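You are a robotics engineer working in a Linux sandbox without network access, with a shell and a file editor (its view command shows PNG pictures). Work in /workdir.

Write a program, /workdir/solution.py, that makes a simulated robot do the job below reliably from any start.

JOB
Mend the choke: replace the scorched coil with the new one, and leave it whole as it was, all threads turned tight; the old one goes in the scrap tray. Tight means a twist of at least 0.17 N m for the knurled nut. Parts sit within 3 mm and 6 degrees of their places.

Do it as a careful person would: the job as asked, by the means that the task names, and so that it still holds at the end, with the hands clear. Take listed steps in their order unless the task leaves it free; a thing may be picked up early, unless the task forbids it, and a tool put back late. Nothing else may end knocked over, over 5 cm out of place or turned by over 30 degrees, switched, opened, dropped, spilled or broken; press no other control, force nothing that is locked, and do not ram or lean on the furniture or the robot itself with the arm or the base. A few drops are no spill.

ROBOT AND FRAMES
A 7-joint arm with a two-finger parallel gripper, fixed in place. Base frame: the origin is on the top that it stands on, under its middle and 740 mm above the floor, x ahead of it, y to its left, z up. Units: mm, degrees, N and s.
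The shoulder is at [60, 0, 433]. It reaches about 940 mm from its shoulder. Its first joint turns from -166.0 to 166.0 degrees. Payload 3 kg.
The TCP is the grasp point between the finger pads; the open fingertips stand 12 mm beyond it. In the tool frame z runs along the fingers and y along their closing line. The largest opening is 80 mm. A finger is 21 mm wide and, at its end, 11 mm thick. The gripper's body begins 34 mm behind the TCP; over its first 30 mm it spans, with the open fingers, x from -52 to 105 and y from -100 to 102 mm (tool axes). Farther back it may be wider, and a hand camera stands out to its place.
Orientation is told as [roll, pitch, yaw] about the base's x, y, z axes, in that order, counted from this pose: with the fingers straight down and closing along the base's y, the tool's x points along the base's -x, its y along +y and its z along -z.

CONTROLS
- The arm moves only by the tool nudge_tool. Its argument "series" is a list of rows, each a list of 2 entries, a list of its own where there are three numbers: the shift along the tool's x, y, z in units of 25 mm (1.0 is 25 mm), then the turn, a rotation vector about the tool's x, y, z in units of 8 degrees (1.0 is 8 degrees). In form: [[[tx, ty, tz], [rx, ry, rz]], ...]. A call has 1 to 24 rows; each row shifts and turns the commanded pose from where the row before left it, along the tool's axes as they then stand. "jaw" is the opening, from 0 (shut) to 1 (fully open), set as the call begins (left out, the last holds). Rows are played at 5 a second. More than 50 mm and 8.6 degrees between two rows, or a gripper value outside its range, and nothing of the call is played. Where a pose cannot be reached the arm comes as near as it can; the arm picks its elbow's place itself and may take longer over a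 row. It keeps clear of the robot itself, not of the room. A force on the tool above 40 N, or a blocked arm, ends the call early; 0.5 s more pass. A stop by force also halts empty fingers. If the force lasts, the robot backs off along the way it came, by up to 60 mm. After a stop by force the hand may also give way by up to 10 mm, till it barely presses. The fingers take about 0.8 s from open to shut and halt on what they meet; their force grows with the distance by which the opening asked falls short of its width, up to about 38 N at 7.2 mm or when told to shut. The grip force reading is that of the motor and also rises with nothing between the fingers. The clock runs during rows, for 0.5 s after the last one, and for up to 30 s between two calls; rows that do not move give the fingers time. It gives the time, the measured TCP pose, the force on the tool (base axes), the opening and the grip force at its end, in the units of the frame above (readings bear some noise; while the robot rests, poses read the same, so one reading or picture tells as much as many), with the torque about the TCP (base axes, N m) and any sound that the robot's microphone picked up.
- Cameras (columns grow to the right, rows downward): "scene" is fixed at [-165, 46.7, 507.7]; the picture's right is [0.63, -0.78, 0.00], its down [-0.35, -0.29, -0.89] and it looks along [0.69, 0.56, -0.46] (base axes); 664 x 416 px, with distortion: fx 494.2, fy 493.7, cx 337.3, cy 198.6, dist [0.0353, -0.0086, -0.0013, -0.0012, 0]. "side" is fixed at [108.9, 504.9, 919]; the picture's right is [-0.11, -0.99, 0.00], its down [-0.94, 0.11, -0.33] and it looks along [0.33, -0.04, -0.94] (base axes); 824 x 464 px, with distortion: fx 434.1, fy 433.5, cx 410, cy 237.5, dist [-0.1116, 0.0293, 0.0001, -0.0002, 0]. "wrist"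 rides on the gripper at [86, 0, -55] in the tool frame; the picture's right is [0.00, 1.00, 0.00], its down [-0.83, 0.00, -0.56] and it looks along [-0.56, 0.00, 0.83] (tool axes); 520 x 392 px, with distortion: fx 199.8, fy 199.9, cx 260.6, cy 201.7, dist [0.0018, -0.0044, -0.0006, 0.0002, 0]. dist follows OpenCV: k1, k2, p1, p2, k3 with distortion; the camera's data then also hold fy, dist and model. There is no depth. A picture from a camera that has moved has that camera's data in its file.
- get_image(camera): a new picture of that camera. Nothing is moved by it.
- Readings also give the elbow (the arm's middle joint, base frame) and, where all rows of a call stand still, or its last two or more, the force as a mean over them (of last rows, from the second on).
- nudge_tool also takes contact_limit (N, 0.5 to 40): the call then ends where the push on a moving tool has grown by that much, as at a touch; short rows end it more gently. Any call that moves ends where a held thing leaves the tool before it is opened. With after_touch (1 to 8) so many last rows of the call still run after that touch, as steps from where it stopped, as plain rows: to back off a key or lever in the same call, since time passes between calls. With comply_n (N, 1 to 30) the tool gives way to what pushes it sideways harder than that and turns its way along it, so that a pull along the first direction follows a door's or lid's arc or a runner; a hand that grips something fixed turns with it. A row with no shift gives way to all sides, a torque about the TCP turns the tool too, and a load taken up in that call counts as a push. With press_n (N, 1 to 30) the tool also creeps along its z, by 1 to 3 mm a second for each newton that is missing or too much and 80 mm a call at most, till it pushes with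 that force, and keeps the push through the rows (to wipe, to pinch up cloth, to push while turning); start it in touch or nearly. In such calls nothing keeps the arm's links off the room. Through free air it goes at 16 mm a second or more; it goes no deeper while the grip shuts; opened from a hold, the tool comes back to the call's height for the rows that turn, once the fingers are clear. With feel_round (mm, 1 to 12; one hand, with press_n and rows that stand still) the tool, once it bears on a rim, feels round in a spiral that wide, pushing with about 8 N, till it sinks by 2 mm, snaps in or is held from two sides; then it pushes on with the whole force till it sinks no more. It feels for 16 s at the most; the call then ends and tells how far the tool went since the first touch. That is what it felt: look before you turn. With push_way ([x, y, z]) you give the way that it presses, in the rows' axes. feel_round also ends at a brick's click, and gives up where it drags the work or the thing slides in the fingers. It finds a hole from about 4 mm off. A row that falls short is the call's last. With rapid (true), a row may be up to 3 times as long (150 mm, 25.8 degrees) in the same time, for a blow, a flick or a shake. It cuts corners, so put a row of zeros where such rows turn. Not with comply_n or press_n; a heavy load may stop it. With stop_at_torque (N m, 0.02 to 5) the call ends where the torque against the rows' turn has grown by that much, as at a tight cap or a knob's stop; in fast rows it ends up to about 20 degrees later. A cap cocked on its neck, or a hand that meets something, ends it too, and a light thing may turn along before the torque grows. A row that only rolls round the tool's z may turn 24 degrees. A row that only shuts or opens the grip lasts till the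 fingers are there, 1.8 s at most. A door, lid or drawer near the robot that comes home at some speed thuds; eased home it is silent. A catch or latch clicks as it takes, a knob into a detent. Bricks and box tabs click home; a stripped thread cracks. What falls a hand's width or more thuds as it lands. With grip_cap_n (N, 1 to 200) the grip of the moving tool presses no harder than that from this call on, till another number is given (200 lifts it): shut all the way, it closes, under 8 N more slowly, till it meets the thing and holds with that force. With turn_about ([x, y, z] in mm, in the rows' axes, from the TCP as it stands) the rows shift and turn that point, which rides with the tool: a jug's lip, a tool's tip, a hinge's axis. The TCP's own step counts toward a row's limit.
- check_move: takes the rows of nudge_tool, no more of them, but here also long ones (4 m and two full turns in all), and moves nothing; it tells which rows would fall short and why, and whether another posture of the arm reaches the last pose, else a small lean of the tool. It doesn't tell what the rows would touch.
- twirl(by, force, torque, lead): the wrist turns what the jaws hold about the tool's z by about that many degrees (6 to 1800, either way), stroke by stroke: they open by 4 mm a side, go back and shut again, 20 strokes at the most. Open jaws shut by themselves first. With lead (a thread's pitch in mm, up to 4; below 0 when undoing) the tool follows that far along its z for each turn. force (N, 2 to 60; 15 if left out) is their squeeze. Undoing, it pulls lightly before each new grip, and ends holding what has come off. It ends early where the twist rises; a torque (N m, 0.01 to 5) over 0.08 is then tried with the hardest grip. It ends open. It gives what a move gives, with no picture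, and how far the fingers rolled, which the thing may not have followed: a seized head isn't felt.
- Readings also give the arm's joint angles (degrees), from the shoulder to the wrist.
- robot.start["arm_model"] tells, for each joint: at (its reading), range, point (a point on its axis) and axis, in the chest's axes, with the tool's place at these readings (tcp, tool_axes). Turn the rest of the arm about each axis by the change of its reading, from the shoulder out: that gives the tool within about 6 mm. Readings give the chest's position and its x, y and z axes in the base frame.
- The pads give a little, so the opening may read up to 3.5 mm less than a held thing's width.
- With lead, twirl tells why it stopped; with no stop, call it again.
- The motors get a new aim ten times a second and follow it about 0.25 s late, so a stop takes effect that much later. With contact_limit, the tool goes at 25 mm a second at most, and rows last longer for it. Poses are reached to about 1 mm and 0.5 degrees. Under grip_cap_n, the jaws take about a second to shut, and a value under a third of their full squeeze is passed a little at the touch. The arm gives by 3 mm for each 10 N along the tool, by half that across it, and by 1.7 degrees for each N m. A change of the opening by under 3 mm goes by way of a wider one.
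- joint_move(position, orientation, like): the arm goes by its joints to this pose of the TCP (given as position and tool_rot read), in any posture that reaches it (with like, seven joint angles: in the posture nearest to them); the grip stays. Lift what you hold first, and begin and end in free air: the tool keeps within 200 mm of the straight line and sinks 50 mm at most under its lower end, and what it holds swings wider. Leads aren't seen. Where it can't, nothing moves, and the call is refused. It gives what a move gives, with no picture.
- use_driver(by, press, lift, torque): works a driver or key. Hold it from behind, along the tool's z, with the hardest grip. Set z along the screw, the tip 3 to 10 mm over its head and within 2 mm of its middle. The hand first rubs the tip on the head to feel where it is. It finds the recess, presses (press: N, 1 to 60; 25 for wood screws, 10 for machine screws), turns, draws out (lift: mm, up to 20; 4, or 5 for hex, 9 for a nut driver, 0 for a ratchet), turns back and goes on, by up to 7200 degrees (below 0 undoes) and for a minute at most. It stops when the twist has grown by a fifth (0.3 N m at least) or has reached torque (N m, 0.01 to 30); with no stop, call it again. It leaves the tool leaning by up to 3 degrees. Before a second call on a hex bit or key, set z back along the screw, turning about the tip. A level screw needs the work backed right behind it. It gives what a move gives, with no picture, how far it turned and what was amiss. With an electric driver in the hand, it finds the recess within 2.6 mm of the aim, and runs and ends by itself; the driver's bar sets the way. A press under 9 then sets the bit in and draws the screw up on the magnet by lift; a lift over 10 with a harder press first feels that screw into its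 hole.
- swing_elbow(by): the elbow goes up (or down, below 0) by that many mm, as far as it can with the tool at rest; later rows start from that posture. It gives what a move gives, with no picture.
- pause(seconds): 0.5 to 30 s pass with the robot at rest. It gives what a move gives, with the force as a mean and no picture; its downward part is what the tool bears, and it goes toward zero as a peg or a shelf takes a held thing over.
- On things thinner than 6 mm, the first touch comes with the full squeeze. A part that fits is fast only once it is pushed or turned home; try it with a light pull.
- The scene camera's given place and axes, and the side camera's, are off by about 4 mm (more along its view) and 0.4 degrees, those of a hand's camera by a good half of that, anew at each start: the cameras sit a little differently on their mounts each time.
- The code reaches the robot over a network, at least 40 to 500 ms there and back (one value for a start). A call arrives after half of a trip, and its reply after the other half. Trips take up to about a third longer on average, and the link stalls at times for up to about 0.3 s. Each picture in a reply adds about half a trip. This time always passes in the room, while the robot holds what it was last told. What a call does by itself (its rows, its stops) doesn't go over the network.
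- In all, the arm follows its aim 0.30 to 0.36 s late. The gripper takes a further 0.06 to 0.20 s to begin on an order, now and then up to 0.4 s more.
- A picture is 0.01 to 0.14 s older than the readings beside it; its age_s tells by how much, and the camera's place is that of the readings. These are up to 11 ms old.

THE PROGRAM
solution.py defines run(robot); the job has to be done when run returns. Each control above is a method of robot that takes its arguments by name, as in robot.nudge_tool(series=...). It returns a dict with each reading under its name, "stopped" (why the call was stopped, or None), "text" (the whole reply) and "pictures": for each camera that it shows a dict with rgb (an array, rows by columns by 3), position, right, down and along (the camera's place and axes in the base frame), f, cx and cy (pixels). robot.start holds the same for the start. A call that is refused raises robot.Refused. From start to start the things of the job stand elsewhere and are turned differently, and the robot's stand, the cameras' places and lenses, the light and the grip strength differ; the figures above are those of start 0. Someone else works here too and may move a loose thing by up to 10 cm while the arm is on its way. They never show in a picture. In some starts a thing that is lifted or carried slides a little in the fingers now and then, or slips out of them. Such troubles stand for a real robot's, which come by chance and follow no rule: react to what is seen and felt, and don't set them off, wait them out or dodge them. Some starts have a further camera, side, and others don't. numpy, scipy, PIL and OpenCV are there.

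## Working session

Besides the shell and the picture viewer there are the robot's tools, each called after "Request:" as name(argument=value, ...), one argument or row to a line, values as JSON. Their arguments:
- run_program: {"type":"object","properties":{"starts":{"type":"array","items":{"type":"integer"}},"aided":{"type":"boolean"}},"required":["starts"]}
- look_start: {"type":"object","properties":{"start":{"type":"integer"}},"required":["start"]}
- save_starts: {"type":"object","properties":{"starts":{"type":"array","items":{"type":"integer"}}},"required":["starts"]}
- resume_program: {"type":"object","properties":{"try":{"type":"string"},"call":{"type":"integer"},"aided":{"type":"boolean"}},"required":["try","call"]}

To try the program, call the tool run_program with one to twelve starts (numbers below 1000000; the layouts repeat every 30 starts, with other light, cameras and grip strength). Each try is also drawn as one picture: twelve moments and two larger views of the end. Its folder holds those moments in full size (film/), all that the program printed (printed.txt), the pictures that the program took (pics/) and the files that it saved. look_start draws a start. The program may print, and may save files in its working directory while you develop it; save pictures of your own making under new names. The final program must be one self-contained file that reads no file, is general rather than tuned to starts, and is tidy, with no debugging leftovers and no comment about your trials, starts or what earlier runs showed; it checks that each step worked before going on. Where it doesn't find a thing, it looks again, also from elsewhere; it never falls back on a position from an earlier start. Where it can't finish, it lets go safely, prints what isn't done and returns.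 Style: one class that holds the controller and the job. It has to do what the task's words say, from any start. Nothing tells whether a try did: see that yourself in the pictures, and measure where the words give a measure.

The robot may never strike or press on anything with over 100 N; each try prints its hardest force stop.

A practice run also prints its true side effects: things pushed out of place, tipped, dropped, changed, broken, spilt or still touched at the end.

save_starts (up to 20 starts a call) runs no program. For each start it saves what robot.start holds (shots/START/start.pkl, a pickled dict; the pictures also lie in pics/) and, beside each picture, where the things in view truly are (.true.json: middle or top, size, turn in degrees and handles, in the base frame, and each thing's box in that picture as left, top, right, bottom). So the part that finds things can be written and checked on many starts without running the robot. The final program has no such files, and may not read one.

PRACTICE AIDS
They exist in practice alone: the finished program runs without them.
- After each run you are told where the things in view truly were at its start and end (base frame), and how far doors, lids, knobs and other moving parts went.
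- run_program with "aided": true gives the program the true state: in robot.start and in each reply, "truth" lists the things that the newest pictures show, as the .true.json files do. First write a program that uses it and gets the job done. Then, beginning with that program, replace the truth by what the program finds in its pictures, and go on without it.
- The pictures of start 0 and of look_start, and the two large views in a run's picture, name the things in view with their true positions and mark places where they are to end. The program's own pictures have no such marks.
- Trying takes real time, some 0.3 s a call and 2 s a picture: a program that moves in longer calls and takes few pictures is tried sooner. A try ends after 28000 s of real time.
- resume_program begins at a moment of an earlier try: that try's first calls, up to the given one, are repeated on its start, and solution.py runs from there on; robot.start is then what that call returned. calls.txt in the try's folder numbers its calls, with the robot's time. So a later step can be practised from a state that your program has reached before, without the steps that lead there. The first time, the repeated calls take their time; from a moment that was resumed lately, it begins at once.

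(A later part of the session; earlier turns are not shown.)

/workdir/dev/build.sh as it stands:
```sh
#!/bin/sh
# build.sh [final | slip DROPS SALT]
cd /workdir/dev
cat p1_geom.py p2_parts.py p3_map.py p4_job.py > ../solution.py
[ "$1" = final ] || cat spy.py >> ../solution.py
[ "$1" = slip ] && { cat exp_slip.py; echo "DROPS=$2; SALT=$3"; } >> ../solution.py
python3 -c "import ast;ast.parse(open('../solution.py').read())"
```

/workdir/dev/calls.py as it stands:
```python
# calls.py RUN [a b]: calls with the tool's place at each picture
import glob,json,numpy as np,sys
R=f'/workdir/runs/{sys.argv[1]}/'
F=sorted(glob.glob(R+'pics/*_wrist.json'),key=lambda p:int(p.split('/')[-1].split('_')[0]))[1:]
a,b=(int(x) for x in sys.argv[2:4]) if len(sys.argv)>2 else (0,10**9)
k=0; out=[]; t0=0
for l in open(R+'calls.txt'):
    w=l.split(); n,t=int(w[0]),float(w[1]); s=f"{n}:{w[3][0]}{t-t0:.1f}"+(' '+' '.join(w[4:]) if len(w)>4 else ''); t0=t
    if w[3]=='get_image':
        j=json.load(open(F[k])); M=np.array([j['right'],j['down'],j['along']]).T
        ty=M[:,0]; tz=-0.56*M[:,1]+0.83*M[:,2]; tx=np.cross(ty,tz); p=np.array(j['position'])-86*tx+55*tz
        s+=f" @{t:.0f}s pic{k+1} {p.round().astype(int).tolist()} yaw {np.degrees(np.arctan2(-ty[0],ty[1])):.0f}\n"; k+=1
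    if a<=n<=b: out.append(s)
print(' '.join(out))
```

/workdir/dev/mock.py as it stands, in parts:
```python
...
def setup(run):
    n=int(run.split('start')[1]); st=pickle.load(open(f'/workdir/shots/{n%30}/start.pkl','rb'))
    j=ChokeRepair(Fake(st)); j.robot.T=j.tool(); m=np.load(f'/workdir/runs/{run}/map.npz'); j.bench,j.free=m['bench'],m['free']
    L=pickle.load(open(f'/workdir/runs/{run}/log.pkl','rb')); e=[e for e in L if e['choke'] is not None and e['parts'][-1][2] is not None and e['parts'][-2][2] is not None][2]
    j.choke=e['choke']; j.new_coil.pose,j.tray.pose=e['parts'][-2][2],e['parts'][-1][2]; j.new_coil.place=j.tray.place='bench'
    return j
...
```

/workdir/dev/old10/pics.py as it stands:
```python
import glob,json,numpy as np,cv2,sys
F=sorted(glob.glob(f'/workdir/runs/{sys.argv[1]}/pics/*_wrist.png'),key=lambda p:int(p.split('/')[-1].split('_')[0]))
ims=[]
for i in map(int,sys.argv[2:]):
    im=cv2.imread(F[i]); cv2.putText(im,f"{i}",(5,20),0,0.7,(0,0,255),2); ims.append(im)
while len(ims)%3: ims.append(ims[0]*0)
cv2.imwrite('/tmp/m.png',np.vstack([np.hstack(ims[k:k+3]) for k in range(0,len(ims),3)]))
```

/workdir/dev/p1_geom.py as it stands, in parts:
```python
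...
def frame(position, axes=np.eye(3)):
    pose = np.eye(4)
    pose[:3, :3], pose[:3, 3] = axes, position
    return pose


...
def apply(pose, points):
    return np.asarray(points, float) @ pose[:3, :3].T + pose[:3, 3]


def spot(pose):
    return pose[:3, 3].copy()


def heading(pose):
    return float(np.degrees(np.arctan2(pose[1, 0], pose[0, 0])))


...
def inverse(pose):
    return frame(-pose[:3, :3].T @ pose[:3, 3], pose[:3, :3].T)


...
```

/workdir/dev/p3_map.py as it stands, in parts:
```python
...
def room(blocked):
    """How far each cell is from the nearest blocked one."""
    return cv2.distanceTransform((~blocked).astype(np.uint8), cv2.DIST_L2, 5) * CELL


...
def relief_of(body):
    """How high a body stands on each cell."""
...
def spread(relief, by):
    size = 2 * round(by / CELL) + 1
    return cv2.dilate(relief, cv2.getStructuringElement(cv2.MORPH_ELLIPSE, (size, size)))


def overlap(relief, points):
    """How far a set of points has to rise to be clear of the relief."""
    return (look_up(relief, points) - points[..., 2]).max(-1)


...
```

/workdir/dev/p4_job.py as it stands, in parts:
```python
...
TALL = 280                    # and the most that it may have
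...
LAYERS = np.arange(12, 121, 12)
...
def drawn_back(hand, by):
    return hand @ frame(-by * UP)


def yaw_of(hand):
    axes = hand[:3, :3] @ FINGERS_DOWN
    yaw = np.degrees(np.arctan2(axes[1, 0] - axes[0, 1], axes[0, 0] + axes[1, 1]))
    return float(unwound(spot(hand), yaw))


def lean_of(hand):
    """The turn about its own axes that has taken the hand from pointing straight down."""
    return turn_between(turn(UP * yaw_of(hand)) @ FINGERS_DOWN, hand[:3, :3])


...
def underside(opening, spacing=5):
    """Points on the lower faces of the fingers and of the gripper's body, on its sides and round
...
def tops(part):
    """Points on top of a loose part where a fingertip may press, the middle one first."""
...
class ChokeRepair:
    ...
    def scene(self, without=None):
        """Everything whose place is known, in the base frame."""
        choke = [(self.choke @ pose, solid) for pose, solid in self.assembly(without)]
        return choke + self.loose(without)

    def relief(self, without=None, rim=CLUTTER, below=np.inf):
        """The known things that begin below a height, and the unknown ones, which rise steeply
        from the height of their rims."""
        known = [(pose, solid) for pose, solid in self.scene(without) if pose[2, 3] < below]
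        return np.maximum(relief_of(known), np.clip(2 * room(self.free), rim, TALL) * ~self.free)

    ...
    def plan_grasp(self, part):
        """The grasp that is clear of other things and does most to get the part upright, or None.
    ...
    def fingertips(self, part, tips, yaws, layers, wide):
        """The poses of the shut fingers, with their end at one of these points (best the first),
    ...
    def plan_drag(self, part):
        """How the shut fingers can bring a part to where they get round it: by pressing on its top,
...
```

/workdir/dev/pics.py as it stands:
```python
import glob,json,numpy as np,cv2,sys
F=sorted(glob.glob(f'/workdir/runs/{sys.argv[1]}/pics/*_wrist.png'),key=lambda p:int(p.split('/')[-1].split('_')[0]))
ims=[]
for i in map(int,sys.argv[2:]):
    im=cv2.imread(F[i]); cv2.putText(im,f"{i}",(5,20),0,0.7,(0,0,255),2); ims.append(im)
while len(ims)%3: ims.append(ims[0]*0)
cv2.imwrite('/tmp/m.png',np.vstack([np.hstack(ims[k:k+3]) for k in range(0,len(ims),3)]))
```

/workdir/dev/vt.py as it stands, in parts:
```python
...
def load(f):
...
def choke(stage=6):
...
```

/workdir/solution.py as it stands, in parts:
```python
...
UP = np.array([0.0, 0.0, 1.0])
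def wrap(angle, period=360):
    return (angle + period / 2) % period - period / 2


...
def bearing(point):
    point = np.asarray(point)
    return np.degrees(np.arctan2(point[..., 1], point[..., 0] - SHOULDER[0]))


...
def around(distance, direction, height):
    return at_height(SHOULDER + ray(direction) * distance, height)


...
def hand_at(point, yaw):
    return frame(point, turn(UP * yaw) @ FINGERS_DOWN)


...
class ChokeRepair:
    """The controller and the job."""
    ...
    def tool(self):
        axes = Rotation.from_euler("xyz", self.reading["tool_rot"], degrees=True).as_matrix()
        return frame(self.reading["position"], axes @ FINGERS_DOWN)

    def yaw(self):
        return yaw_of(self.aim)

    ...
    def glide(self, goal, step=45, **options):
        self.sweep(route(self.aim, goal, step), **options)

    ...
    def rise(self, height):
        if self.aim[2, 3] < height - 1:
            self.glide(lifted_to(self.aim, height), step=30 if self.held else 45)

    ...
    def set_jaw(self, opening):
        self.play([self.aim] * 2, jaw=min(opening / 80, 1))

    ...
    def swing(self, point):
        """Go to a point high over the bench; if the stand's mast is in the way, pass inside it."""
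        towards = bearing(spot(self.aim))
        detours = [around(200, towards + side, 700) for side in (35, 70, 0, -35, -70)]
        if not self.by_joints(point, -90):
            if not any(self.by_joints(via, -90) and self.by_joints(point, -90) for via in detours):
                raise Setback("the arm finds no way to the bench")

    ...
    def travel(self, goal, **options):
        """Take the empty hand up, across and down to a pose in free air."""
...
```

```bash
cd /workdir && show(){ n=$(grep -n "> drag" $1 | sed -n ${2}p | cut -d: -f1); sed -n "$n,$((n+$3))p" $1 | sed 's/  */ /g; s/array//g' | cut -c1-230; }; echo 11; show runs/053_start11/log.txt 1 16; show runs/053_start11/log.txt 2 12; echo 14; show runs/053_start14/log.txt 1 14;  show runs/053_start14/log.txt 2 12; grep -E " (push|top)$" runs/053_start14/log.txt | sed 's/  */ /g'
```

```text
11
 > drag knurled nut
 > plan_drag knurled nut
 = [511.9 11.3 38.7] [-0. 15. 0.] [-79. 76.6 0. ] top
 #212 522s n4 [440.4 135.1 164.5] 30.0 e [ 0.4 0.1 -0.4] [-0.1 0.1 0.5] F [ 0.7 -0.4 1.2] T-0.02 op 80.0 j3 -62 
 #213 525s n4 [520.3 17.1 145.7] 30.0 e [-0.6 0.6 0.7] [0. 0.1 0.2] F [0.2 0.9 0.1] T-0.02 op 0.0 j3 -59 jaw=0 
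 #214 527s n26 [520.4 16.9 116.6] 30.2 e [ 8.5 5.6 69.9] [-0.1 0.1 0.2] F [0. 0.1 0.2] T-0.01 op 0.0 j3 -55 contact_limit=4 STOP stopped in row 8: the force on the tool changed by as much as was asked; the commanded pose now lies 
 #215 531s n10 [529.9 21.8 167.6] 30.2 e [ 0.5 -0.3 2.4] [ 0.1 0. -0. ] F [-0.5 0.8 -0.8] T-0.01 op 0.0 j3 -62 
 #216 look
 > search_choke [view] [596.7 405.2 0. ] 125
 = <[597.2 406.8 0. ] 11.5> ERR [ 0.2 1.8 -0.5] yaw 0.5 tilt 0 [(0.64, 465), (0.23, 704), (0.18, 742), (0.18, 833)]
 !! InterruptedError the fingers cannot get round the knurled nut
> back_off
 #217 535s n2 [529.8 21.9 167.5] 30.2 e [-0. 0. 0.4] [ 0. 0. -0.] F [-0. -0. -0.2] T0.04 op 39.8 j3 -62 jaw=0.50 
> hunt knurled nut
 #218 536s n5 [529.9 21.4 166.7] -65.4 e [ 0.1 -0.5 -0.4] [-0. -0.2 -0.5] F [-0.1 0.6 -0.4] T0.00 op 39.8 j3 -71 
 #219 538s n4 [438.9 135.4 163.8] -65.4 e [-1.1 0.4 -1.2] [-0.1 -0.4 -0.2] F [ 0.2 -0.2 0.9] T-0.01 op 79.9 j3 -72 jaw=1 
 #220 look
 > drag knurled nut
 > plan_drag knurled nut
 = [513.4 20.9 39.2] [-4. 41.6 -0. ] [ 8.4 119.7 0. ] top
 #230 570s n3 [440.3 134.2 165.5] 136.5 e [ 0.2 -0.7 0.5] [ 0.1 0. -0.5] F [0.1 0. 0. ] T0.03 op 79.9 j3 -46 
 #231 572s n6 [497.3 39. 145.4] 136.5 e [ 1.3 -2. 0.4] [0.3 0.1 0.2] F [-0.7 0. 0.1] T-0.01 op 0.0 j3 -47 jaw=0 
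 #233 580s n28 [513.2 21. 49. ] 136.7 e [-0.2 0.1 1.8] [0.2 0.2 0.1] F [ 0.7 0.2 -0.6] T-0.02 op 0.0 j3 -33 contact_limit=4 STOP stopped in row 4: the force on the tool changed by as much as was asked; the commanded pose now lies 
 #234 582s n10 [494.7 40.1 88. ] 136.7 e [-1.1 -0.9 -1. ] [ 0.1 -0. 0.1] F [0.2 0.3 0.2] T-0.01 op 0.0 j3 -38 
 #235 584s n2 [494.1 41.1 164.8] 136.7 e [-0.8 0.8 -0.2] [0.1 0.1 0. ] F [ 1.2 -0.1 0.5] T-0.02 op 0.0 j3 -52 
 #236 look
 > search_choke [view] [596.7 405.2 0. ] 125
 = None None [(0.0, 0), (0.09, 222), (0.14, 221), (0.21, 217)]
 > study_choke
 #237 587s n4 [494.7 43. 331.1] 136.7 e [0.1 2.4 1.1] [0.1 0.1 0. ] F [-1.1 0.4 0.2] T0.00 op 0.0 j3 -94 
14
 > drag knurled nut
 > plan_drag knurled nut
 = [617.1 358.5 35.9] [-0. 30. -0.] [-106. -106.1 0. ] top
 #445 937s n4 [525.6 420.6 164.8] 150.0 e [ 0.6 0.6 -0.2] [ 0.2 -0.1 -0.4] F [ 0.8 0.4 -0.8] T0.00 op 79.9 j3 9 
 #446 939s n4 [599. 369.2 144.5] 150.0 e [-0.7 0.7 -0.5] [ 0.1 0. -0.2] F [-0.2 -0.8 0. ] T0.02 op 0.2 j3 -19 jaw=0 
 #447 942s n28 [599.8 370.2 87.9] 149.9 e [-17.3 11.7 44. ] [ 0.1 0. -0.1] F [ 0.2 -0.8 0.6] T-0.03 op 0.2 j3 -19 contact_limit=4 STOP stopped in row 14: the force on the tool changed by as much as was asked; the commanded pose no
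 #448 945s n10 [581.5 379.6 132.5] 149.9 e [-1. -0.5 -0.1] [-0.1 -0.1 0. ] F [-0.3 -0.5 -0.7] T-0.01 op 0.2 j3 -19 
 #449 946s n1 [582.3 378.6 164.1] 149.9 e [ 0.6 -1.1 -0.9] [-0. -0. 0.] F [ 0.7 -0.2 1.1] T0.01 op 0.2 j3 -18 
 #450 look
 > search_choke [view] [560. 435.9 0. ] 125
 = <[559.5 435.8 0. ] 40.7> ERR [-0.5 -0.2 -0.5] yaw -0.3 tilt 0 [(0.58, 642), (0.2, 873), (0.19, 854), (0.21, 870)]
 !! InterruptedError the fingers cannot get round the knurled nut
> back_off
 #451 949s n2 [582.3 378.6 164. ] 149.9 e [ 0.3 -0.6 -0.6] [-0. -0. -0.] F [ 0.3 0.1 -0. ] T0.03 op 39.8 j3 -18 jaw=0.50 
> hunt knurled nut
 > drag knurled nut
 > plan_drag knurled nut
 = [617.2 358.4 35.8] [-0. 30. -0.] [-106.1 -106.1 0. ] top
 #475 1008s n4 [535.7 460.8 165. ] 150.0 e [ 0.7 0.8 -0.1] [ 0.3 0.1 -0.4] F [-0.4 0.5 0.7] T-0.03 op 80.2 j3 4 
 #476 1010s n4 [598.9 368.2 145.6] 150.0 e [-1. -0.2 0.6] [ 0.1 0.2 -0.1] F [ 0.2 -0.7 0. ] T0.05 op 0.0 j3 -25 jaw=0 
 #477 1013s n28 [599.2 368.1 87.6] 150.0 e [-18. 9.7 43.8] [ 0.1 0.3 -0. ] F [ 0.2 -1.2 1.2] T0.04 op 0.0 j3 -24 contact_limit=4 STOP stopped in row 14: the force on the tool changed by as much as was asked; the commanded pose now
 #478 1016s n10 [581.6 378.9 133.3] 150.0 e [-0.4 0.9 1. ] [-0.2 -0.3 0. ] F [ 0.3 -0.7 1. ] T0.01 op 0.0 j3 -24 
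 #479 1017s n1 [581. 378.6 166.8] 150.0 e [-0.7 -0.1 1.8] [ 0. 0. -0.] F [ 0. -0.4 0.4] T0.02 op 0.0 j3 -24 
 #480 look
 > search_choke [view] [560. 435.9 0. ] 125
 = <[559.4 436.4 0. ] 40.8> ERR [-0.6 0.4 -0.5] yaw -0.2 tilt 0 [(0.55, 655), (0.19, 862), (0.18, 880), (0.28, 862)]
 !! InterruptedError the fingers cannot get round the knurled nut
> back_off
 = [617.1 358.5 35.9] [-0. 30. -0.] [-106. -106.1 0. ] top
 = [617.2 358.4 35.8] [-0. 30. -0.] [-106.1 -106.1 0. ] top
 = [617.4 358.5 35.9] [-0. 30. -0.] [-106.1 -106.1 0. ] top
 = [617.2 358.5 35.9] [-0. 30. -0.] [-106. -106.1 0. ] top
 = [617.2 358.4 35.8] [-0. 30. -0.] [-106. -106.1 0. ] top
 = [614.4 357.6 35.8] [-0. 30. -0.] [ 59.5 126.7 0. ] top
 = [614.8 357.7 36. ] [-0. 30. -0.] [-29.5 5.3 0. ] top
 = [615.6 357.6 36. ] [-0. 30. -0.] [-2.5 29.9 0. ] top
 = [617.5 358.5 35.6] [-0. 30. -0.] [-29. 7.8 0. ] top
 = [617.6 358.6 35.8] [-0. 30. -0.] [ 60. 103.9 0. ] top
 = [614.8 357.5 35.9] [-0. 30. -0.] [ -96.8 -114.6 0. ] top
 = [615.9 357.7 36.1] [-0. 30. -0.] [-2.5 29.9 0. ] top
 = [614.8 357.9 36. ] [-0. 30. -0.] [ 59.6 126.7 0. ] top
 = [616.6 358. 35.9] [-0. 30. -0.] [-106.1 -106.1 0. ] top
 = [579.6 380.5 17.2] [ 0. 15. -0.] [ 26. -15. 0.] push
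 = [617.6 358.6 35.8] [-0. 30. -0.] [-40. -0. 0.] top
 = [617.5 358.3 35.8] [-0. 30. -0.] [-7.8 29. 0. ] top
 = [614.8 357.8 36. ] [-0. 30. -0.] [ 59.7 126.6 0. ] top
 = [614.7 357.7 36. ] [-0. 30. -0.] [ -96.5 -114.8 0. ] top
 = [614.7 357.6 36. ] [-0. 30. -0.] [-29.5 5.3 0. ] top
```

```bash
cd /workdir && f=runs/053_start20/log.txt; n=$(grep -n "'rough', 457" $f | cut -d: -f1); sed -n "$n,$((n+42))p" $f | sed 's/  */ /g; s/array//g' | cut -c1-420
```

```text
 = (([496.3, 365.4, 19.8]), 202, ([-6. , 28.9, -0. ]), 'rough', 457, 25, 110)
 #224 519s n5 [496.6 366.6 144.8] 202.2 e [ 0.3 1.2 -0.2] [0. 0.3 0.1] F [-0.8 -0.3 0.4] T-0.03 op 39.2 j3 -34 jaw=0.49 
 #225 520s n2 [496.8 366.1 104.3] 202.2 e [ 0.5 0.7 -0.5] [-0.1 0.1 0.1] F [ 0.1 0.2 -0.3] T0.01 op 39.2 j3 -32 jaw=0.49 
 #226 525s n19 [496.1 365.6 20.6] 202.2 e [-0.2 0.2 0.8] [-0.1 0.1 0.1] F [ 1.1 -0.4 -0.5] T-0.01 op 39.2 j3 -29 contact_limit=5 
 #227 526s n2 [496.2 365.3 19.9] 202.2 e [-0.1 -0.1 0.1] [-0.1 0.1 0.1] F [0.1 0.2 0.4] T0.02 op 23.9 j3 -28 jaw=0.00 
 #228 528s n5 [496.2 365.6 45.2] 202.2 e [-0.1 0.2 0.4] [-0.2 0.1 0. ] F [ 0. 0.2 -0.9] T0.01 op 23.9 j3 -30 contact_limit=15 
> set_aside
 > plan_parking knurled nut <[ 0.1 0.1 -0.2] 66.2> [496.3 365.4 44.8] [202.22]
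 = <[250. 360. 0.] 7.2>
 #230 536s n27 [256.7 363.8 79.2] 21.5 e [18.8 -0.7 -2.5] [ 1.6 5. 13.9] F [ 0.2 0.4 -0.3] T-0.04 op 23.9 j3 -29 out of reach, approached as far as the arm can: row 2 (row 2: joint 5, 6 at its end (1 is at the shoulder); short by 9.0 mm and 7.0 degrees)
 !! InterruptedError the arm was stopped on its way
> back_off
 #231 538s n3 [258.6 360.8 107.3] 21.6 e [ 1.9 -3. -57.7] [0.8 0.1 0.3] F [-0.1 -0.2 0.2] T0.03 op 23.9 j3 -32 out of reach, approached as far as the arm can: row 2 (row 2: joint 5, 6 at its end (1 is at the shoulder); short by 29.0 mm and 1.0 degrees)
 #234 541s n1 [258.6 360.8 107. ] 21.6 e [ 0. 0. -0.3] [-0.1 -0. -0. ] F [-0.1 -0.1 -0.7] T0.01 op 23.9 j3 -32 
 #235 542s n5 [258.4 359.1 128.5] 22.0 e [ -0.2 -1.7 -201.5] [ 0.5 -0.1 0.6] F [ 0.4 -0.7 0. ] T-0.04 op 23.9 j3 -33 out of reach, approached as far as the arm can: row 1 (row 1: joint 5, 6 at its end (1 is at the shoulder); short by 24.0 mm and 1.0 degrees)
 #238 545s n1 [258.5 359.1 128.4] 22.0 e [ 0.1 0. -0.1] [ 0. 0. -0.1] F [ 0.1 0.4 -0.5] T0.00 op 23.9 j3 -33 
 #239 555s n10 [301.5 438.6 332.1] 13.2 e [-0.5 0.5 1.7] [-0.1 -0.1 -0.2] F [-0.5 -0.7 -0.5] T0.01 op 24.1 j3 -64 contact_limit=5 
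 > swing [257.9 359.1 390. ]
 !! InterruptedError the arm finds no way to the bench
> set_aside
 > plan_parking knurled nut <[ 0.1 0.1 -0.2] 66.2> [301.6 438.5 331.8] [13.02]
 = <[450. 580. 0.] 28.0>
 #246 561s n20 [361.2 497.3 81.8] 19.8 e [-75.9 -82.6 0.1] [14.4 -2.3 -2.4] F [ 0.7 0.3 -1.7] T-0.02 op 24.1 j3 -36 out of reach, approached as far as the arm can: row 13 (row 13: joint 5, 6 at its end (1 is at the shoulder); short by 6.0 mm and 1.0 degrees)
 !! InterruptedError the arm was stopped on its way
> back_off
 #247 562s n3 [360.8 496.5 145.1] 19.8 e [ -0.4 -0.8 -19.9] [ 0.7 -0.1 0.3] F [ 1. 0.6 -0.3] T-0.03 op 24.1 j3 -38 out of reach, approached as far as the arm can: row 3 (row 3: joint 5, 6 at its end (1 is at the shoulder); short by 19.0 mm and 1.0 degrees)
 #250 565s n1 [360.8 496.5 145. ] 19.8 e [ 0. 0. -0.1] [0. 0. 0.] F [ 0.1 -0.2 -0.2] T0.02 op 24.1 j3 -38 
 #251 567s n5 [361. 494.7 181.7] 20.1 e [ 0.2 -1.8 -148.3] [0.5 0. 0.5] F [-0.8 1.3 -0.8] T0.06 op 24.1 j3 -41 out of reach, approached as far as the arm can: row 2 (row 2: joint 5, 6 at its end (1 is at the shoulder); short by 38.0 mm and 1.0 degrees)
 #254 570s n1 [361.2 494.6 181.5] 20.1 e [ 0.2 -0.1 -0.2] [0. 0. 0.] F [-0.2 0.1 -0.5] T-0.03 op 24.1 j3 -41 
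 #255 582s n10 [388.9 538.1 450.9] 10.9 e [ 0.9 -1. 0.9] [-0. 0.4 0.2] F [ 0.2 -0.8 -1.4] T0.01 op 24.1 j3 -66 contact_limit=5 
 > swing [273.7 349.9 390. ]
 !! InterruptedError the arm finds no way to the bench
> set_aside
 > plan_parking knurled nut <[ 0.1 0.1 -0.2] 66.2> [388.7 538.3 450.7] [10.95]
 = <[500. 600. 0.] 10.9>
 #262 588s n24 [415.9 553. 91.6] 11.0 e [-71.7 -50.7 9.9] [ 26.1 -14.4 12. ] F [0.3 0.2 0.1] T0.00 op 24.1 j3 -44 out of reach, approached as far as the arm can: row 14 (row 14: joint 5, 6 at its end (1 is at the shoulder); short by 10.0 mm and 3.0 degrees)
 !! InterruptedError the arm was stopped on its way
> back_off
 #263 589s n3 [416.3 554.1 164.1] 11.0 e [ 0.4 1.1 -0.9] [-0.3 -0.1 0.2] F [ 0.7 -0.5 0. ] T0.01 op 24.1 j3 -43 
 #266 592s n1 [416.2 554.2 164. ] 11.2 e [-0. 0.3 -0.3] [-0.1 -0. 0. ] F [ 0.1 0.2 -0.6] T-0.03 op 24.1 j3 -43 
 #267 594s n4 [418. 549.3 247.2] 11.5 e [ 1.8 -4.6 -82.8] [ 0.4 -0.1 0.5] F [-0.3 -0.4 -0.5] T0.02 op 24.1 j3 -48 out of reach, approached as far as the arm can: row 3 (row 3: joint 5, 6 at its end (1 is at the shoulder); short by 43.0 mm and 1.0 degrees)
 #270 597s n1 [418.1 549.2 247.1] 11.5 e [ 0.1 -0.1 -0.1] [0. 0. 0.] F [-0.3 -0.2 -0.7] T0.00 op 24.1 j3 -48 
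 #271 610s n10 [426.5 565.6 540.6] 1.2 e [-0.8 2. -1.1] [-0.1 0.2 0.1] F [-1. -0.2 0.9] T0.02 op 24.1 j3 -72 contact_limit=5 
```

```bash
cd /workdir && cat > dev/exp_stuck.py <<'E'

def run(robot):
    st=robot.start
    print(st['joint angles'],st['position'],st['tool_rot'],st['elbow'])
    p=np.array(st['position']); t=float(bearing(p))
    def go(point,roll,like=True,ori=None):
        tw=float(bearing(point))
        k=dict(like=[tw,-15,0,145,0,50,-roll]) if like is True else dict(like=like) if like else {}
        try:
            r=robot.joint_move(position=list(map(float,point)),orientation=ori or [0,0,float(wrap(tw+roll))],**k); print('OK',point,roll,like,r['joint angles'],r['text'][-200:]); return True
        except robot.Refused as e: print('refused',point,roll,like,e)
    go(around(410,t,390),-90) or go(around(200,t,700),-90) or go(around(410,t,390),0) or go(around(410,t,390),90) or go(around(410,t,390),180) or go(around(500,t,550),0) or go(around(500,t,550),90)  or go(around(410,t,390),-90,None)
E
dev/build.sh final; cat dev/exp_stuck.py >> solution.py; python3 dev/calls.py 053_start20 224 246; sed -n 236,246p runs/053_start20/calls.txt
```

```text
224:n19.8 225:n1.2 226:n4.6 227:n1.4 228:n1.8 229:n7.0 230:n1.4 231:n1.2 232:s1.2 233:s1.1 234:n1.0 235:n1.1 236:s1.1 237:s1.1 238:n1.0 239:n9.7 240:n5.9 241:n1.4 242:s1.1 243:s1.1 244:n1.0 245:n1.2 246:s1.1
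236 543.1 s swing_elbow
237 544.2 s swing_elbow
238 545.2 s nudge_tool
239 554.9 s nudge_tool
240 560.8 s nudge_tool
241 562.2 s nudge_tool
242 563.3 s swing_elbow
243 564.4 s swing_elbow
244 565.4 s nudge_tool
245 566.6 s nudge_tool
246 567.7 s swing_elbow
```

Request:
resume_program(
  try="053_start20",
  call=239,
  aided=true,
)

```text
start 20: the program ran to its end; ended at 559 s after 1 calls; force stops 0; side effects: none; picture: runs/054_start20/film.png
truly, at the start (base frame, mm): choke core middle [593.0, 497.0, 57.0], turned -111.0 degrees; red choke coil middle [615.0, 553.0, 39.0], turned -111.0 degrees; spacer ring middle [615.0, 553.0, 62.0], turned -111.0 degrees; new coil middle [317.0, 393.0, 17.0], turned 84.0 degrees; spacer ring middle [593.0, 497.0, 62.0], turned -111.0 degrees; blue choke coil middle [571.0, 441.0, 39.0], turned -111.0 degrees; spacer ring middle [571.0, 441.0, 62.0], turned -111.0 degrees; iron yoke middle [593.0, 497.0, 74.0], turned -111.0 degrees; insulating bar middle [593.0, 497.0, 86.0], turned -111.0 degrees; clamp bar middle [593.0, 497.0, 96.0], turned -111.0 degrees; knurled nut middle [630.0, 592.0, 111.0], turned -111.0 degrees; knurled nut middle [556.0, 402.0, 111.0], turned -111.0 degrees; scorched coil middle [593.0, 497.0, 39.0], turned -111.0 degrees; scrap tray top [433.0, 288.0, 4.0], turned -171.0 degrees; scrap tray middle [433.0, 288.0, 15.0], turned -171.0 degrees
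truly, at the end (base frame, mm): choke core middle [599.0, 407.0, 57.0], turned -111.0 degrees; red choke coil middle [620.0, 463.0, 39.0], turned -111.0 degrees; spacer ring middle [620.0, 463.0, 62.0], turned -111.0 degrees; new coil middle [317.0, 393.0, 17.0], turned 84.0 degrees; spacer ring middle [598.0, 407.0, 62.0], turned -111.0 degrees; blue choke coil middle [577.0, 351.0, 39.0], turned -111.0 degrees; spacer ring middle [576.0, 351.0, 62.0], turned -111.0 degrees; iron yoke middle [599.0, 407.0, 74.0], turned -111.0 degrees; insulating bar middle [599.0, 407.0, 86.0], turned -111.0 degrees; clamp bar middle [599.0, 407.0, 96.0], turned -111.0 degrees; knurled nut middle [635.0, 502.0, 111.0], turned -111.0 degrees; knurled nut middle [631.0, 224.0, 13.0], turned -148.0 degrees; scorched coil middle [598.0, 407.0, 39.0], turned -111.0 degrees; scrap tray top [385.0, 199.0, 4.0], turned -178.0 degrees; scrap tray middle [385.0, 199.0, 15.0], turned -178.0 degrees
[134.3, 41.4, -63.3, 114.3, 162.0, -33.0, -96.5] [301.5, 439.6, 330.8] [-8.7, -46.8, 16.8] [-49.9, 221.8, 644.3]
OK [257.41093843 359.34512851 390.        ] -90 True [57.6, -21.0, 3.5, 147.3, 1.6, 53.7, 88.7] pper_force: 25.5
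joint angles: [57.6, -21.0, 3.5, 147.3, 1.6, 53.7, 88.7]
elbow: [34.6, -28.3, 759.2]
chest position: [-0.0, 0.0, 433.1]
chest axes: [[1.0, 0.0, 0.0], [0.0, 1.0, 0.0], [0.0, 0.0, 1.0]]
```

```bash
cd /workdir; n=$(ls runs/053_start11/pics/*_wrist.png | wc -l); python3 dev/calls.py 053_start11 190 240 | grep -o "[0-9]*:g.*"; python3 dev/calls.py 053_start14 420 450 | grep -o "[0-9]*:g.*"
```

```text
191:g0.3 @472s pic43 [469, 321, 330] yaw -47
194:g0.3 @476s pic44 [470, 320, 330] yaw 43
197:g0.3 @479s pic45 [470, 321, 330] yaw 133
200:g0.3 @482s pic46 [471, 321, 330] yaw -137
202:g0.3 @498s pic47 [441, 136, 166] yaw -156
205:g0.3 @501s pic48 [440, 135, 166] yaw 115
208:g0.3 @505s pic49 [440, 135, 165] yaw 25
211:g0.3 @508s pic50 [440, 135, 164] yaw -65
216:g0.3 @531s pic51 [529, 22, 168] yaw 30
220:g0.3 @539s pic52 [438, 136, 163] yaw -66
223:g0.3 @542s pic53 [440, 136, 165] yaw 24
226:g0.3 @545s pic54 [440, 135, 164] yaw 115
229:g0.3 @548s pic55 [441, 135, 165] yaw -156
236:g0.3 @584s pic56 [494, 41, 165] yaw 135
239:g0.3 @590s pic57 [598, 405, 331] yaw 136
424:g0.1 @889s pic78 [535, 434, 167] yaw -132
427:g0.2 @892s pic79 [535, 435, 165] yaw 138
430:g0.4 @895s pic80 [536, 436, 166] yaw 47
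433:g0.2 @898s pic81 [536, 434, 166] yaw -42
435:g0.2 @913s pic82 [525, 418, 165] yaw -43
438:g0.2 @916s pic83 [526, 421, 166] yaw 47
441:g0.1 @919s pic84 [525, 420, 166] yaw 137
444:g0.1 @922s pic85 [525, 419, 166] yaw -133
450:g0.1 @946s pic86 [582, 378, 165] yaw 150
```

```bash
cd /workdir && cat > dev/exp_stuck.py <<'E'

def run(robot):
    j=ChokeRepair(robot); j.rise(390); j.swing(around(410,55,390))
    p=np.array([317.,393,36]); j.travel(hand_at(p+UP*80,j.yaw()),jaw=1); j.glide(hand_at(p,j.yaw()),20); j.set_jaw(0); j.rise(330)
    print('open',j.reading['opening'])
    def go(point,ori,like):
        try:
            j.reading=r=robot.joint_move(position=list(map(float,point)),orientation=ori,like=like); j.aim=j.tool(); print('OK',point,r['joint angles'],r['opening']); return True
        except robot.Refused as e: print('refused',point,e)
    if not go([301.5,439.6,330.8],[-8.7,-46.8,16.8],[134.3,41.4,-63.3,114.3,162.0,-33.0,-96.5]): return
    t=61.2
    go(around(410,t,390),[0,0,t-90],[t,-15,0,145,0,50,90]) or go([301.5,439.6,330.8],[-8.7,-46.8,16.8],[t,-15,0,145,0,50,90]) or go(around(410,t,390),[0,0,16.8],[t,-15,0,145,0,50,45])
E
dev/build.sh final; cat dev/exp_stuck.py >> solution.py; python3 dev/pics.py 053_start11 49 50 51 53 56 57; cp /tmp/m.png /tmp/m1.png;  python3 dev/pics.py 053_start14 82 83 84 85 86 80; python3 -c "
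import cv2,numpy as np
cv2.imwrite('/tmp/m.png',np.vstack([cv2.imread('/tmp/m1.png'),cv2.imread('/tmp/m.png')]))"
```

```text
(no output)
```

Request:
run_program(
  starts=[20],
  aided=true,
)

```text
start 20: the program ran to its end; ended at 12 s after 8 calls; force stops 0; side effects: ch yellow is still touched; picture: runs/055_start20/film.png
truly, at the start (base frame, mm): choke core middle [593.0, 497.0, 57.0], turned -111.0 degrees; red choke coil middle [615.0, 553.0, 39.0], turned -111.0 degrees; spacer ring middle [615.0, 553.0, 62.0], turned -111.0 degrees; new coil middle [317.0, 393.0, 17.0], turned 84.0 degrees; spacer ring middle [593.0, 497.0, 62.0], turned -111.0 degrees; blue choke coil middle [571.0, 441.0, 39.0], turned -111.0 degrees; spacer ring middle [571.0, 441.0, 62.0], turned -111.0 degrees; iron yoke middle [593.0, 497.0, 74.0], turned -111.0 degrees; insulating bar middle [593.0, 497.0, 86.0], turned -111.0 degrees; clamp bar middle [593.0, 497.0, 96.0], turned -111.0 degrees; knurled nut middle [630.0, 592.0, 111.0], turned -111.0 degrees; knurled nut middle [556.0, 402.0, 111.0], turned -111.0 degrees; scorched coil middle [593.0, 497.0, 39.0], turned -111.0 degrees; scrap tray top [433.0, 288.0, 4.0], turned -171.0 degrees; scrap tray middle [433.0, 288.0, 15.0], turned -171.0 degrees
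truly, at the end (base frame, mm): choke core middle [593.0, 497.0, 57.0], turned -111.0 degrees; red choke coil middle [615.0, 553.0, 39.0], turned -111.0 degrees; spacer ring middle [615.0, 553.0, 62.0], turned -111.0 degrees; new coil middle [318.0, 392.0, 312.0], turned 84.0 degrees; spacer ring middle [593.0, 497.0, 62.0], turned -111.0 degrees; blue choke coil middle [571.0, 441.0, 39.0], turned -111.0 degrees; spacer ring middle [571.0, 441.0, 62.0], turned -111.0 degrees; iron yoke middle [593.0, 497.0, 74.0], turned -111.0 degrees; insulating bar middle [593.0, 497.0, 86.0], turned -111.0 degrees; clamp bar middle [593.0, 497.0, 96.0], turned -111.0 degrees; knurled nut middle [630.0, 592.0, 111.0], turned -111.0 degrees; knurled nut middle [556.0, 402.0, 111.0], turned -111.0 degrees; scorched coil middle [593.0, 497.0, 39.0], turned -111.0 degrees; scrap tray top [433.0, 288.0, 4.0], turned -171.0 degrees; scrap tray middle [433.0, 288.0, 15.0], turned -171.0 degrees
open 43.4
refused [301.5, 439.6, 330.8] it found no way there; nothing moved
```

View /tmp/m.png

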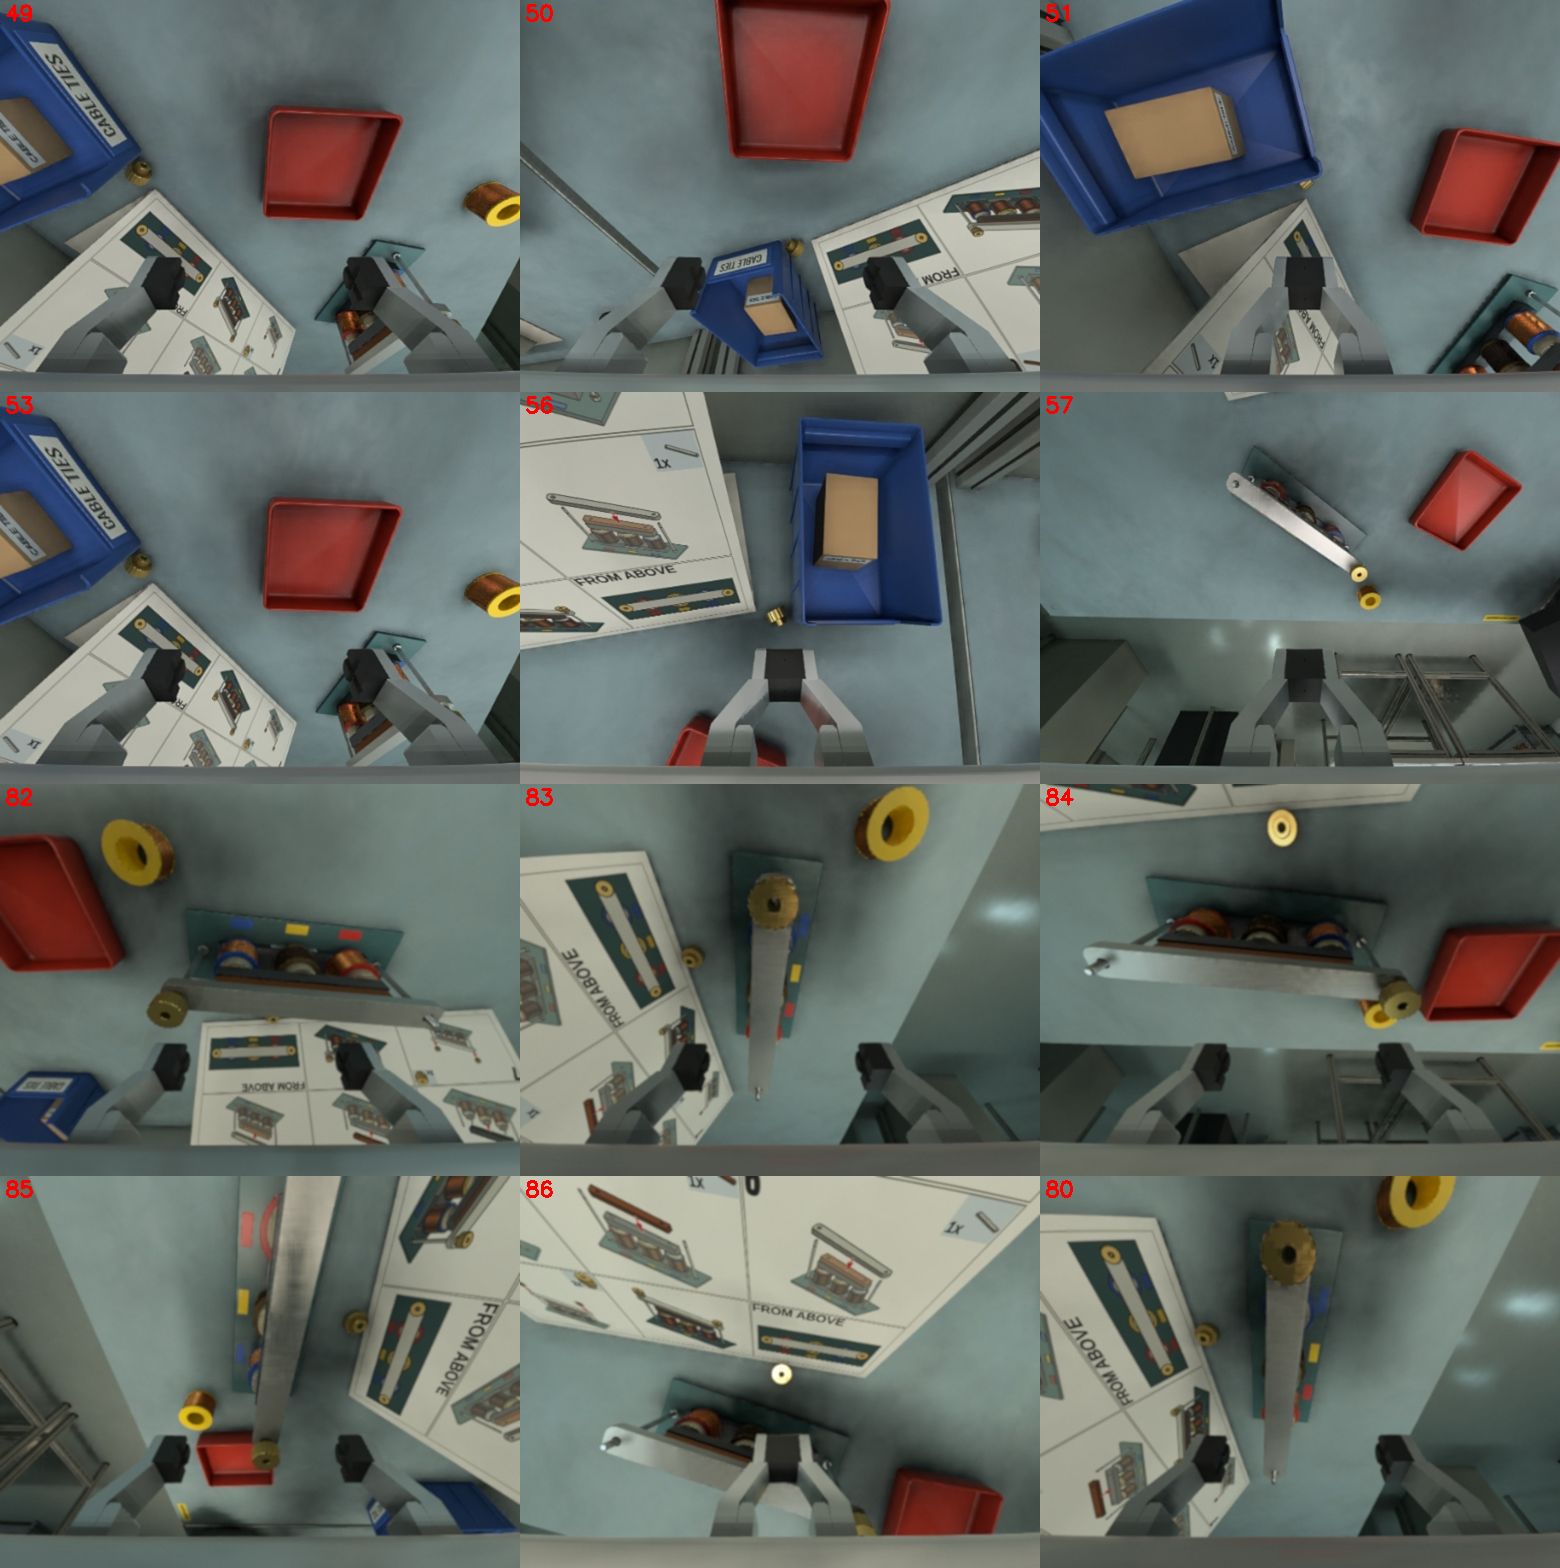

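```bash
cd /workdir && cat > /tmp/c14.py <<'E'
import sys
__name__='x'
exec(open('/workdir/dev/mock.py').read())
run=sys.argv[1]; n0=int(sys.argv[2])
L=pickle.load(open(f'/workdir/runs/{run}/log.pkl','rb'))
def state():
    j=setup(run); e=[e for e in L if e['n']>=n0][0]; j.choke=e['choke']
    for p,(n,pl,po,off) in zip(j.parts,e['parts']): p.name,p.place,p.pose,p.off=n,pl,po,off
    nut=[p for p in j.nuts if p.place!='seat'][0]; nut.place='astray'
    t=min([t for e in L if n0-12<=e['n']<=n0 for t in e['truth'] if t['name']=='knurled nut' and 'centre' in t],key=lambda t:t['centre'][2])
    nut.pose=frame(np.array(t['centre'])-apply(nut.pose,[0,0,10]))@nut.pose
    return j,nut
for strip in (0,1):
    j,nut=state()
    if strip:
        for p in (*j.nuts,*j.bars):
            if p.place=='seat': p.place='gone'
    g=j.plan_grasp(nut); print(strip,spot(nut.pose),'grasp',g and (g.kind,round(g.price),lean_of(g.hand)))
    for k in range(3):
        d=j.plan_drag(nut); print('  ','push' if d.gap else 'top',round(d.cost),apply(inverse(j.choke),spot(d.hand)),'lean',lean_of(d.hand),'yaw',round(wrap(yaw_of(d.hand)-heading(j.choke))),'shift',j.choke[:3,:3].T@d.shift,flush=True)
        nut.tried+=[d.hand]*3
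E
python3 /tmp/c14.py 053_start14 450 > /tmp/a.txt 2>&1 & python3 /tmp/c14.py 053_start11 216 > /tmp/b.txt 2>&1; wait; cat /tmp/a.txt /tmp/b.txt
```

```text
0 [612.8 361.3  20. ] grasp None
   top 488 [ -8.1 -96.1  35.5] lean [-0. 30. -0.] yaw 109 shift [-149.6  -10.5    0. ]
   top 788 [ -8.1 -96.1  35.5] lean [-0. 30. -0.] yaw 109 shift [-149.6  -10.5    0. ]
   top 1088 [ -8.1 -96.1  35.5] lean [-0. 30. -0.] yaw 109 shift [-149.6  -10.5    0. ]
1 [612.8 361.3  20. ] grasp None
   top 400 [-11.6 -89.7  35.3] lean [ 0. 30. -0.] yaw 124 shift [-149.6  -10.5    0. ]
   top 490 [-13.6 -90.1  35.3] lean [ 0. 30.  0.] yaw 79 shift [-149.6  -10.5    0. ]
   top 760 [-11.6 -89.7  35.3] lean [ 0. 30. -0.] yaw 124 shift [-149.6  -10.5    0. ]
0 [502.4  19.4  11. ] grasp None
   top 350 [-158.8 -369.3   39. ] lean [-0. 15.  0.] yaw 19 shift [-62.3  90.6   0. ]
   top 436 [-152.1 -366.3   40.4] lean [-4.  41.5 -0. ] yaw 125 shift [ 20.  108.2   0. ]
   top 650 [-158.8 -369.3   39. ] lean [-0. 15.  0.] yaw 19 shift [-62.3  90.6   0. ]
1 [502.4  19.4  11. ] grasp None
   top 350 [-158.8 -369.3   39. ] lean [-0. 15.  0.] yaw 19 shift [-62.3  90.6   0. ]
   top 436 [-152.1 -366.3   40.4] lean [-4.  41.5 -0. ] yaw 125 shift [ 20.  108.2   0. ]
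   top 650 [-158.8 -369.3   39. ] lean [-0. 15.  0.] yaw 19 shift [-62.3  90.6   0. ]
```

```bash
cd /workdir && cat >> /tmp/c14.py <<'E'
    layers = np.array([j.relief(nut, 0, below) for below in LAYERS]); wide = spread(j.relief(nut, TALL), 10)
    nut.tried.clear(); known=relief_of(j.scene(nut)); unk=np.clip(2 * room(j.free), 0, TALL) * ~j.free
    for price,hand in j.fingertips(nut,tops(nut),range(0,360,15),layers,wide):
        pts=apply(hand,underside(0)); out=apply(drawn_back(hand,40),underside(0))
        print('     ',round(price),lean_of(hand),round(wrap(yaw_of(hand)-heading(j.choke))),'known %.0f out %.0f unknown %.0f'%(overlap(known,pts),overlap(known,out),overlap(unk,pts)))
E
sed -i 's/for k in range(3)/for k in range(0)/' /tmp/c14.py; python3 /tmp/c14.py 053_start14 450
```

```text
0 [612.8 361.3  20. ] grasp None
      320 [-0. 30. -0.] 109 known 49 out 18 unknown 26
      325 [-0. 30. -0.] 109 known 49 out 18 unknown 20
      325 [ 0. 30. -0.] 124 known 51 out 18 unknown 24
      328 [-0. 30. -0.] 109 known 53 out 18 unknown 20
      328 [ 0. 30. -0.] 124 known 53 out 18 unknown 20
      329 [-0. 30. -0.] 109 known 53 out 18 unknown 14
1 [612.8 361.3  20. ] grasp None
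      235 [ 0. 30. -0.] 124 known 17 out -16 unknown 12
      248 [-0. 30. -0.] 109 known 19 out 3 unknown 14
      251 [-0. 30. -0.] 109 known 19 out 4 unknown 12
      258 [-0. 30. -0.] 109 known 19 out 3 unknown 20
      261 [-0. 30. -0.] 109 known 19 out 3 unknown 20
      261 [ 0. 30. -0.] 124 known 17 out -16 unknown 20
```

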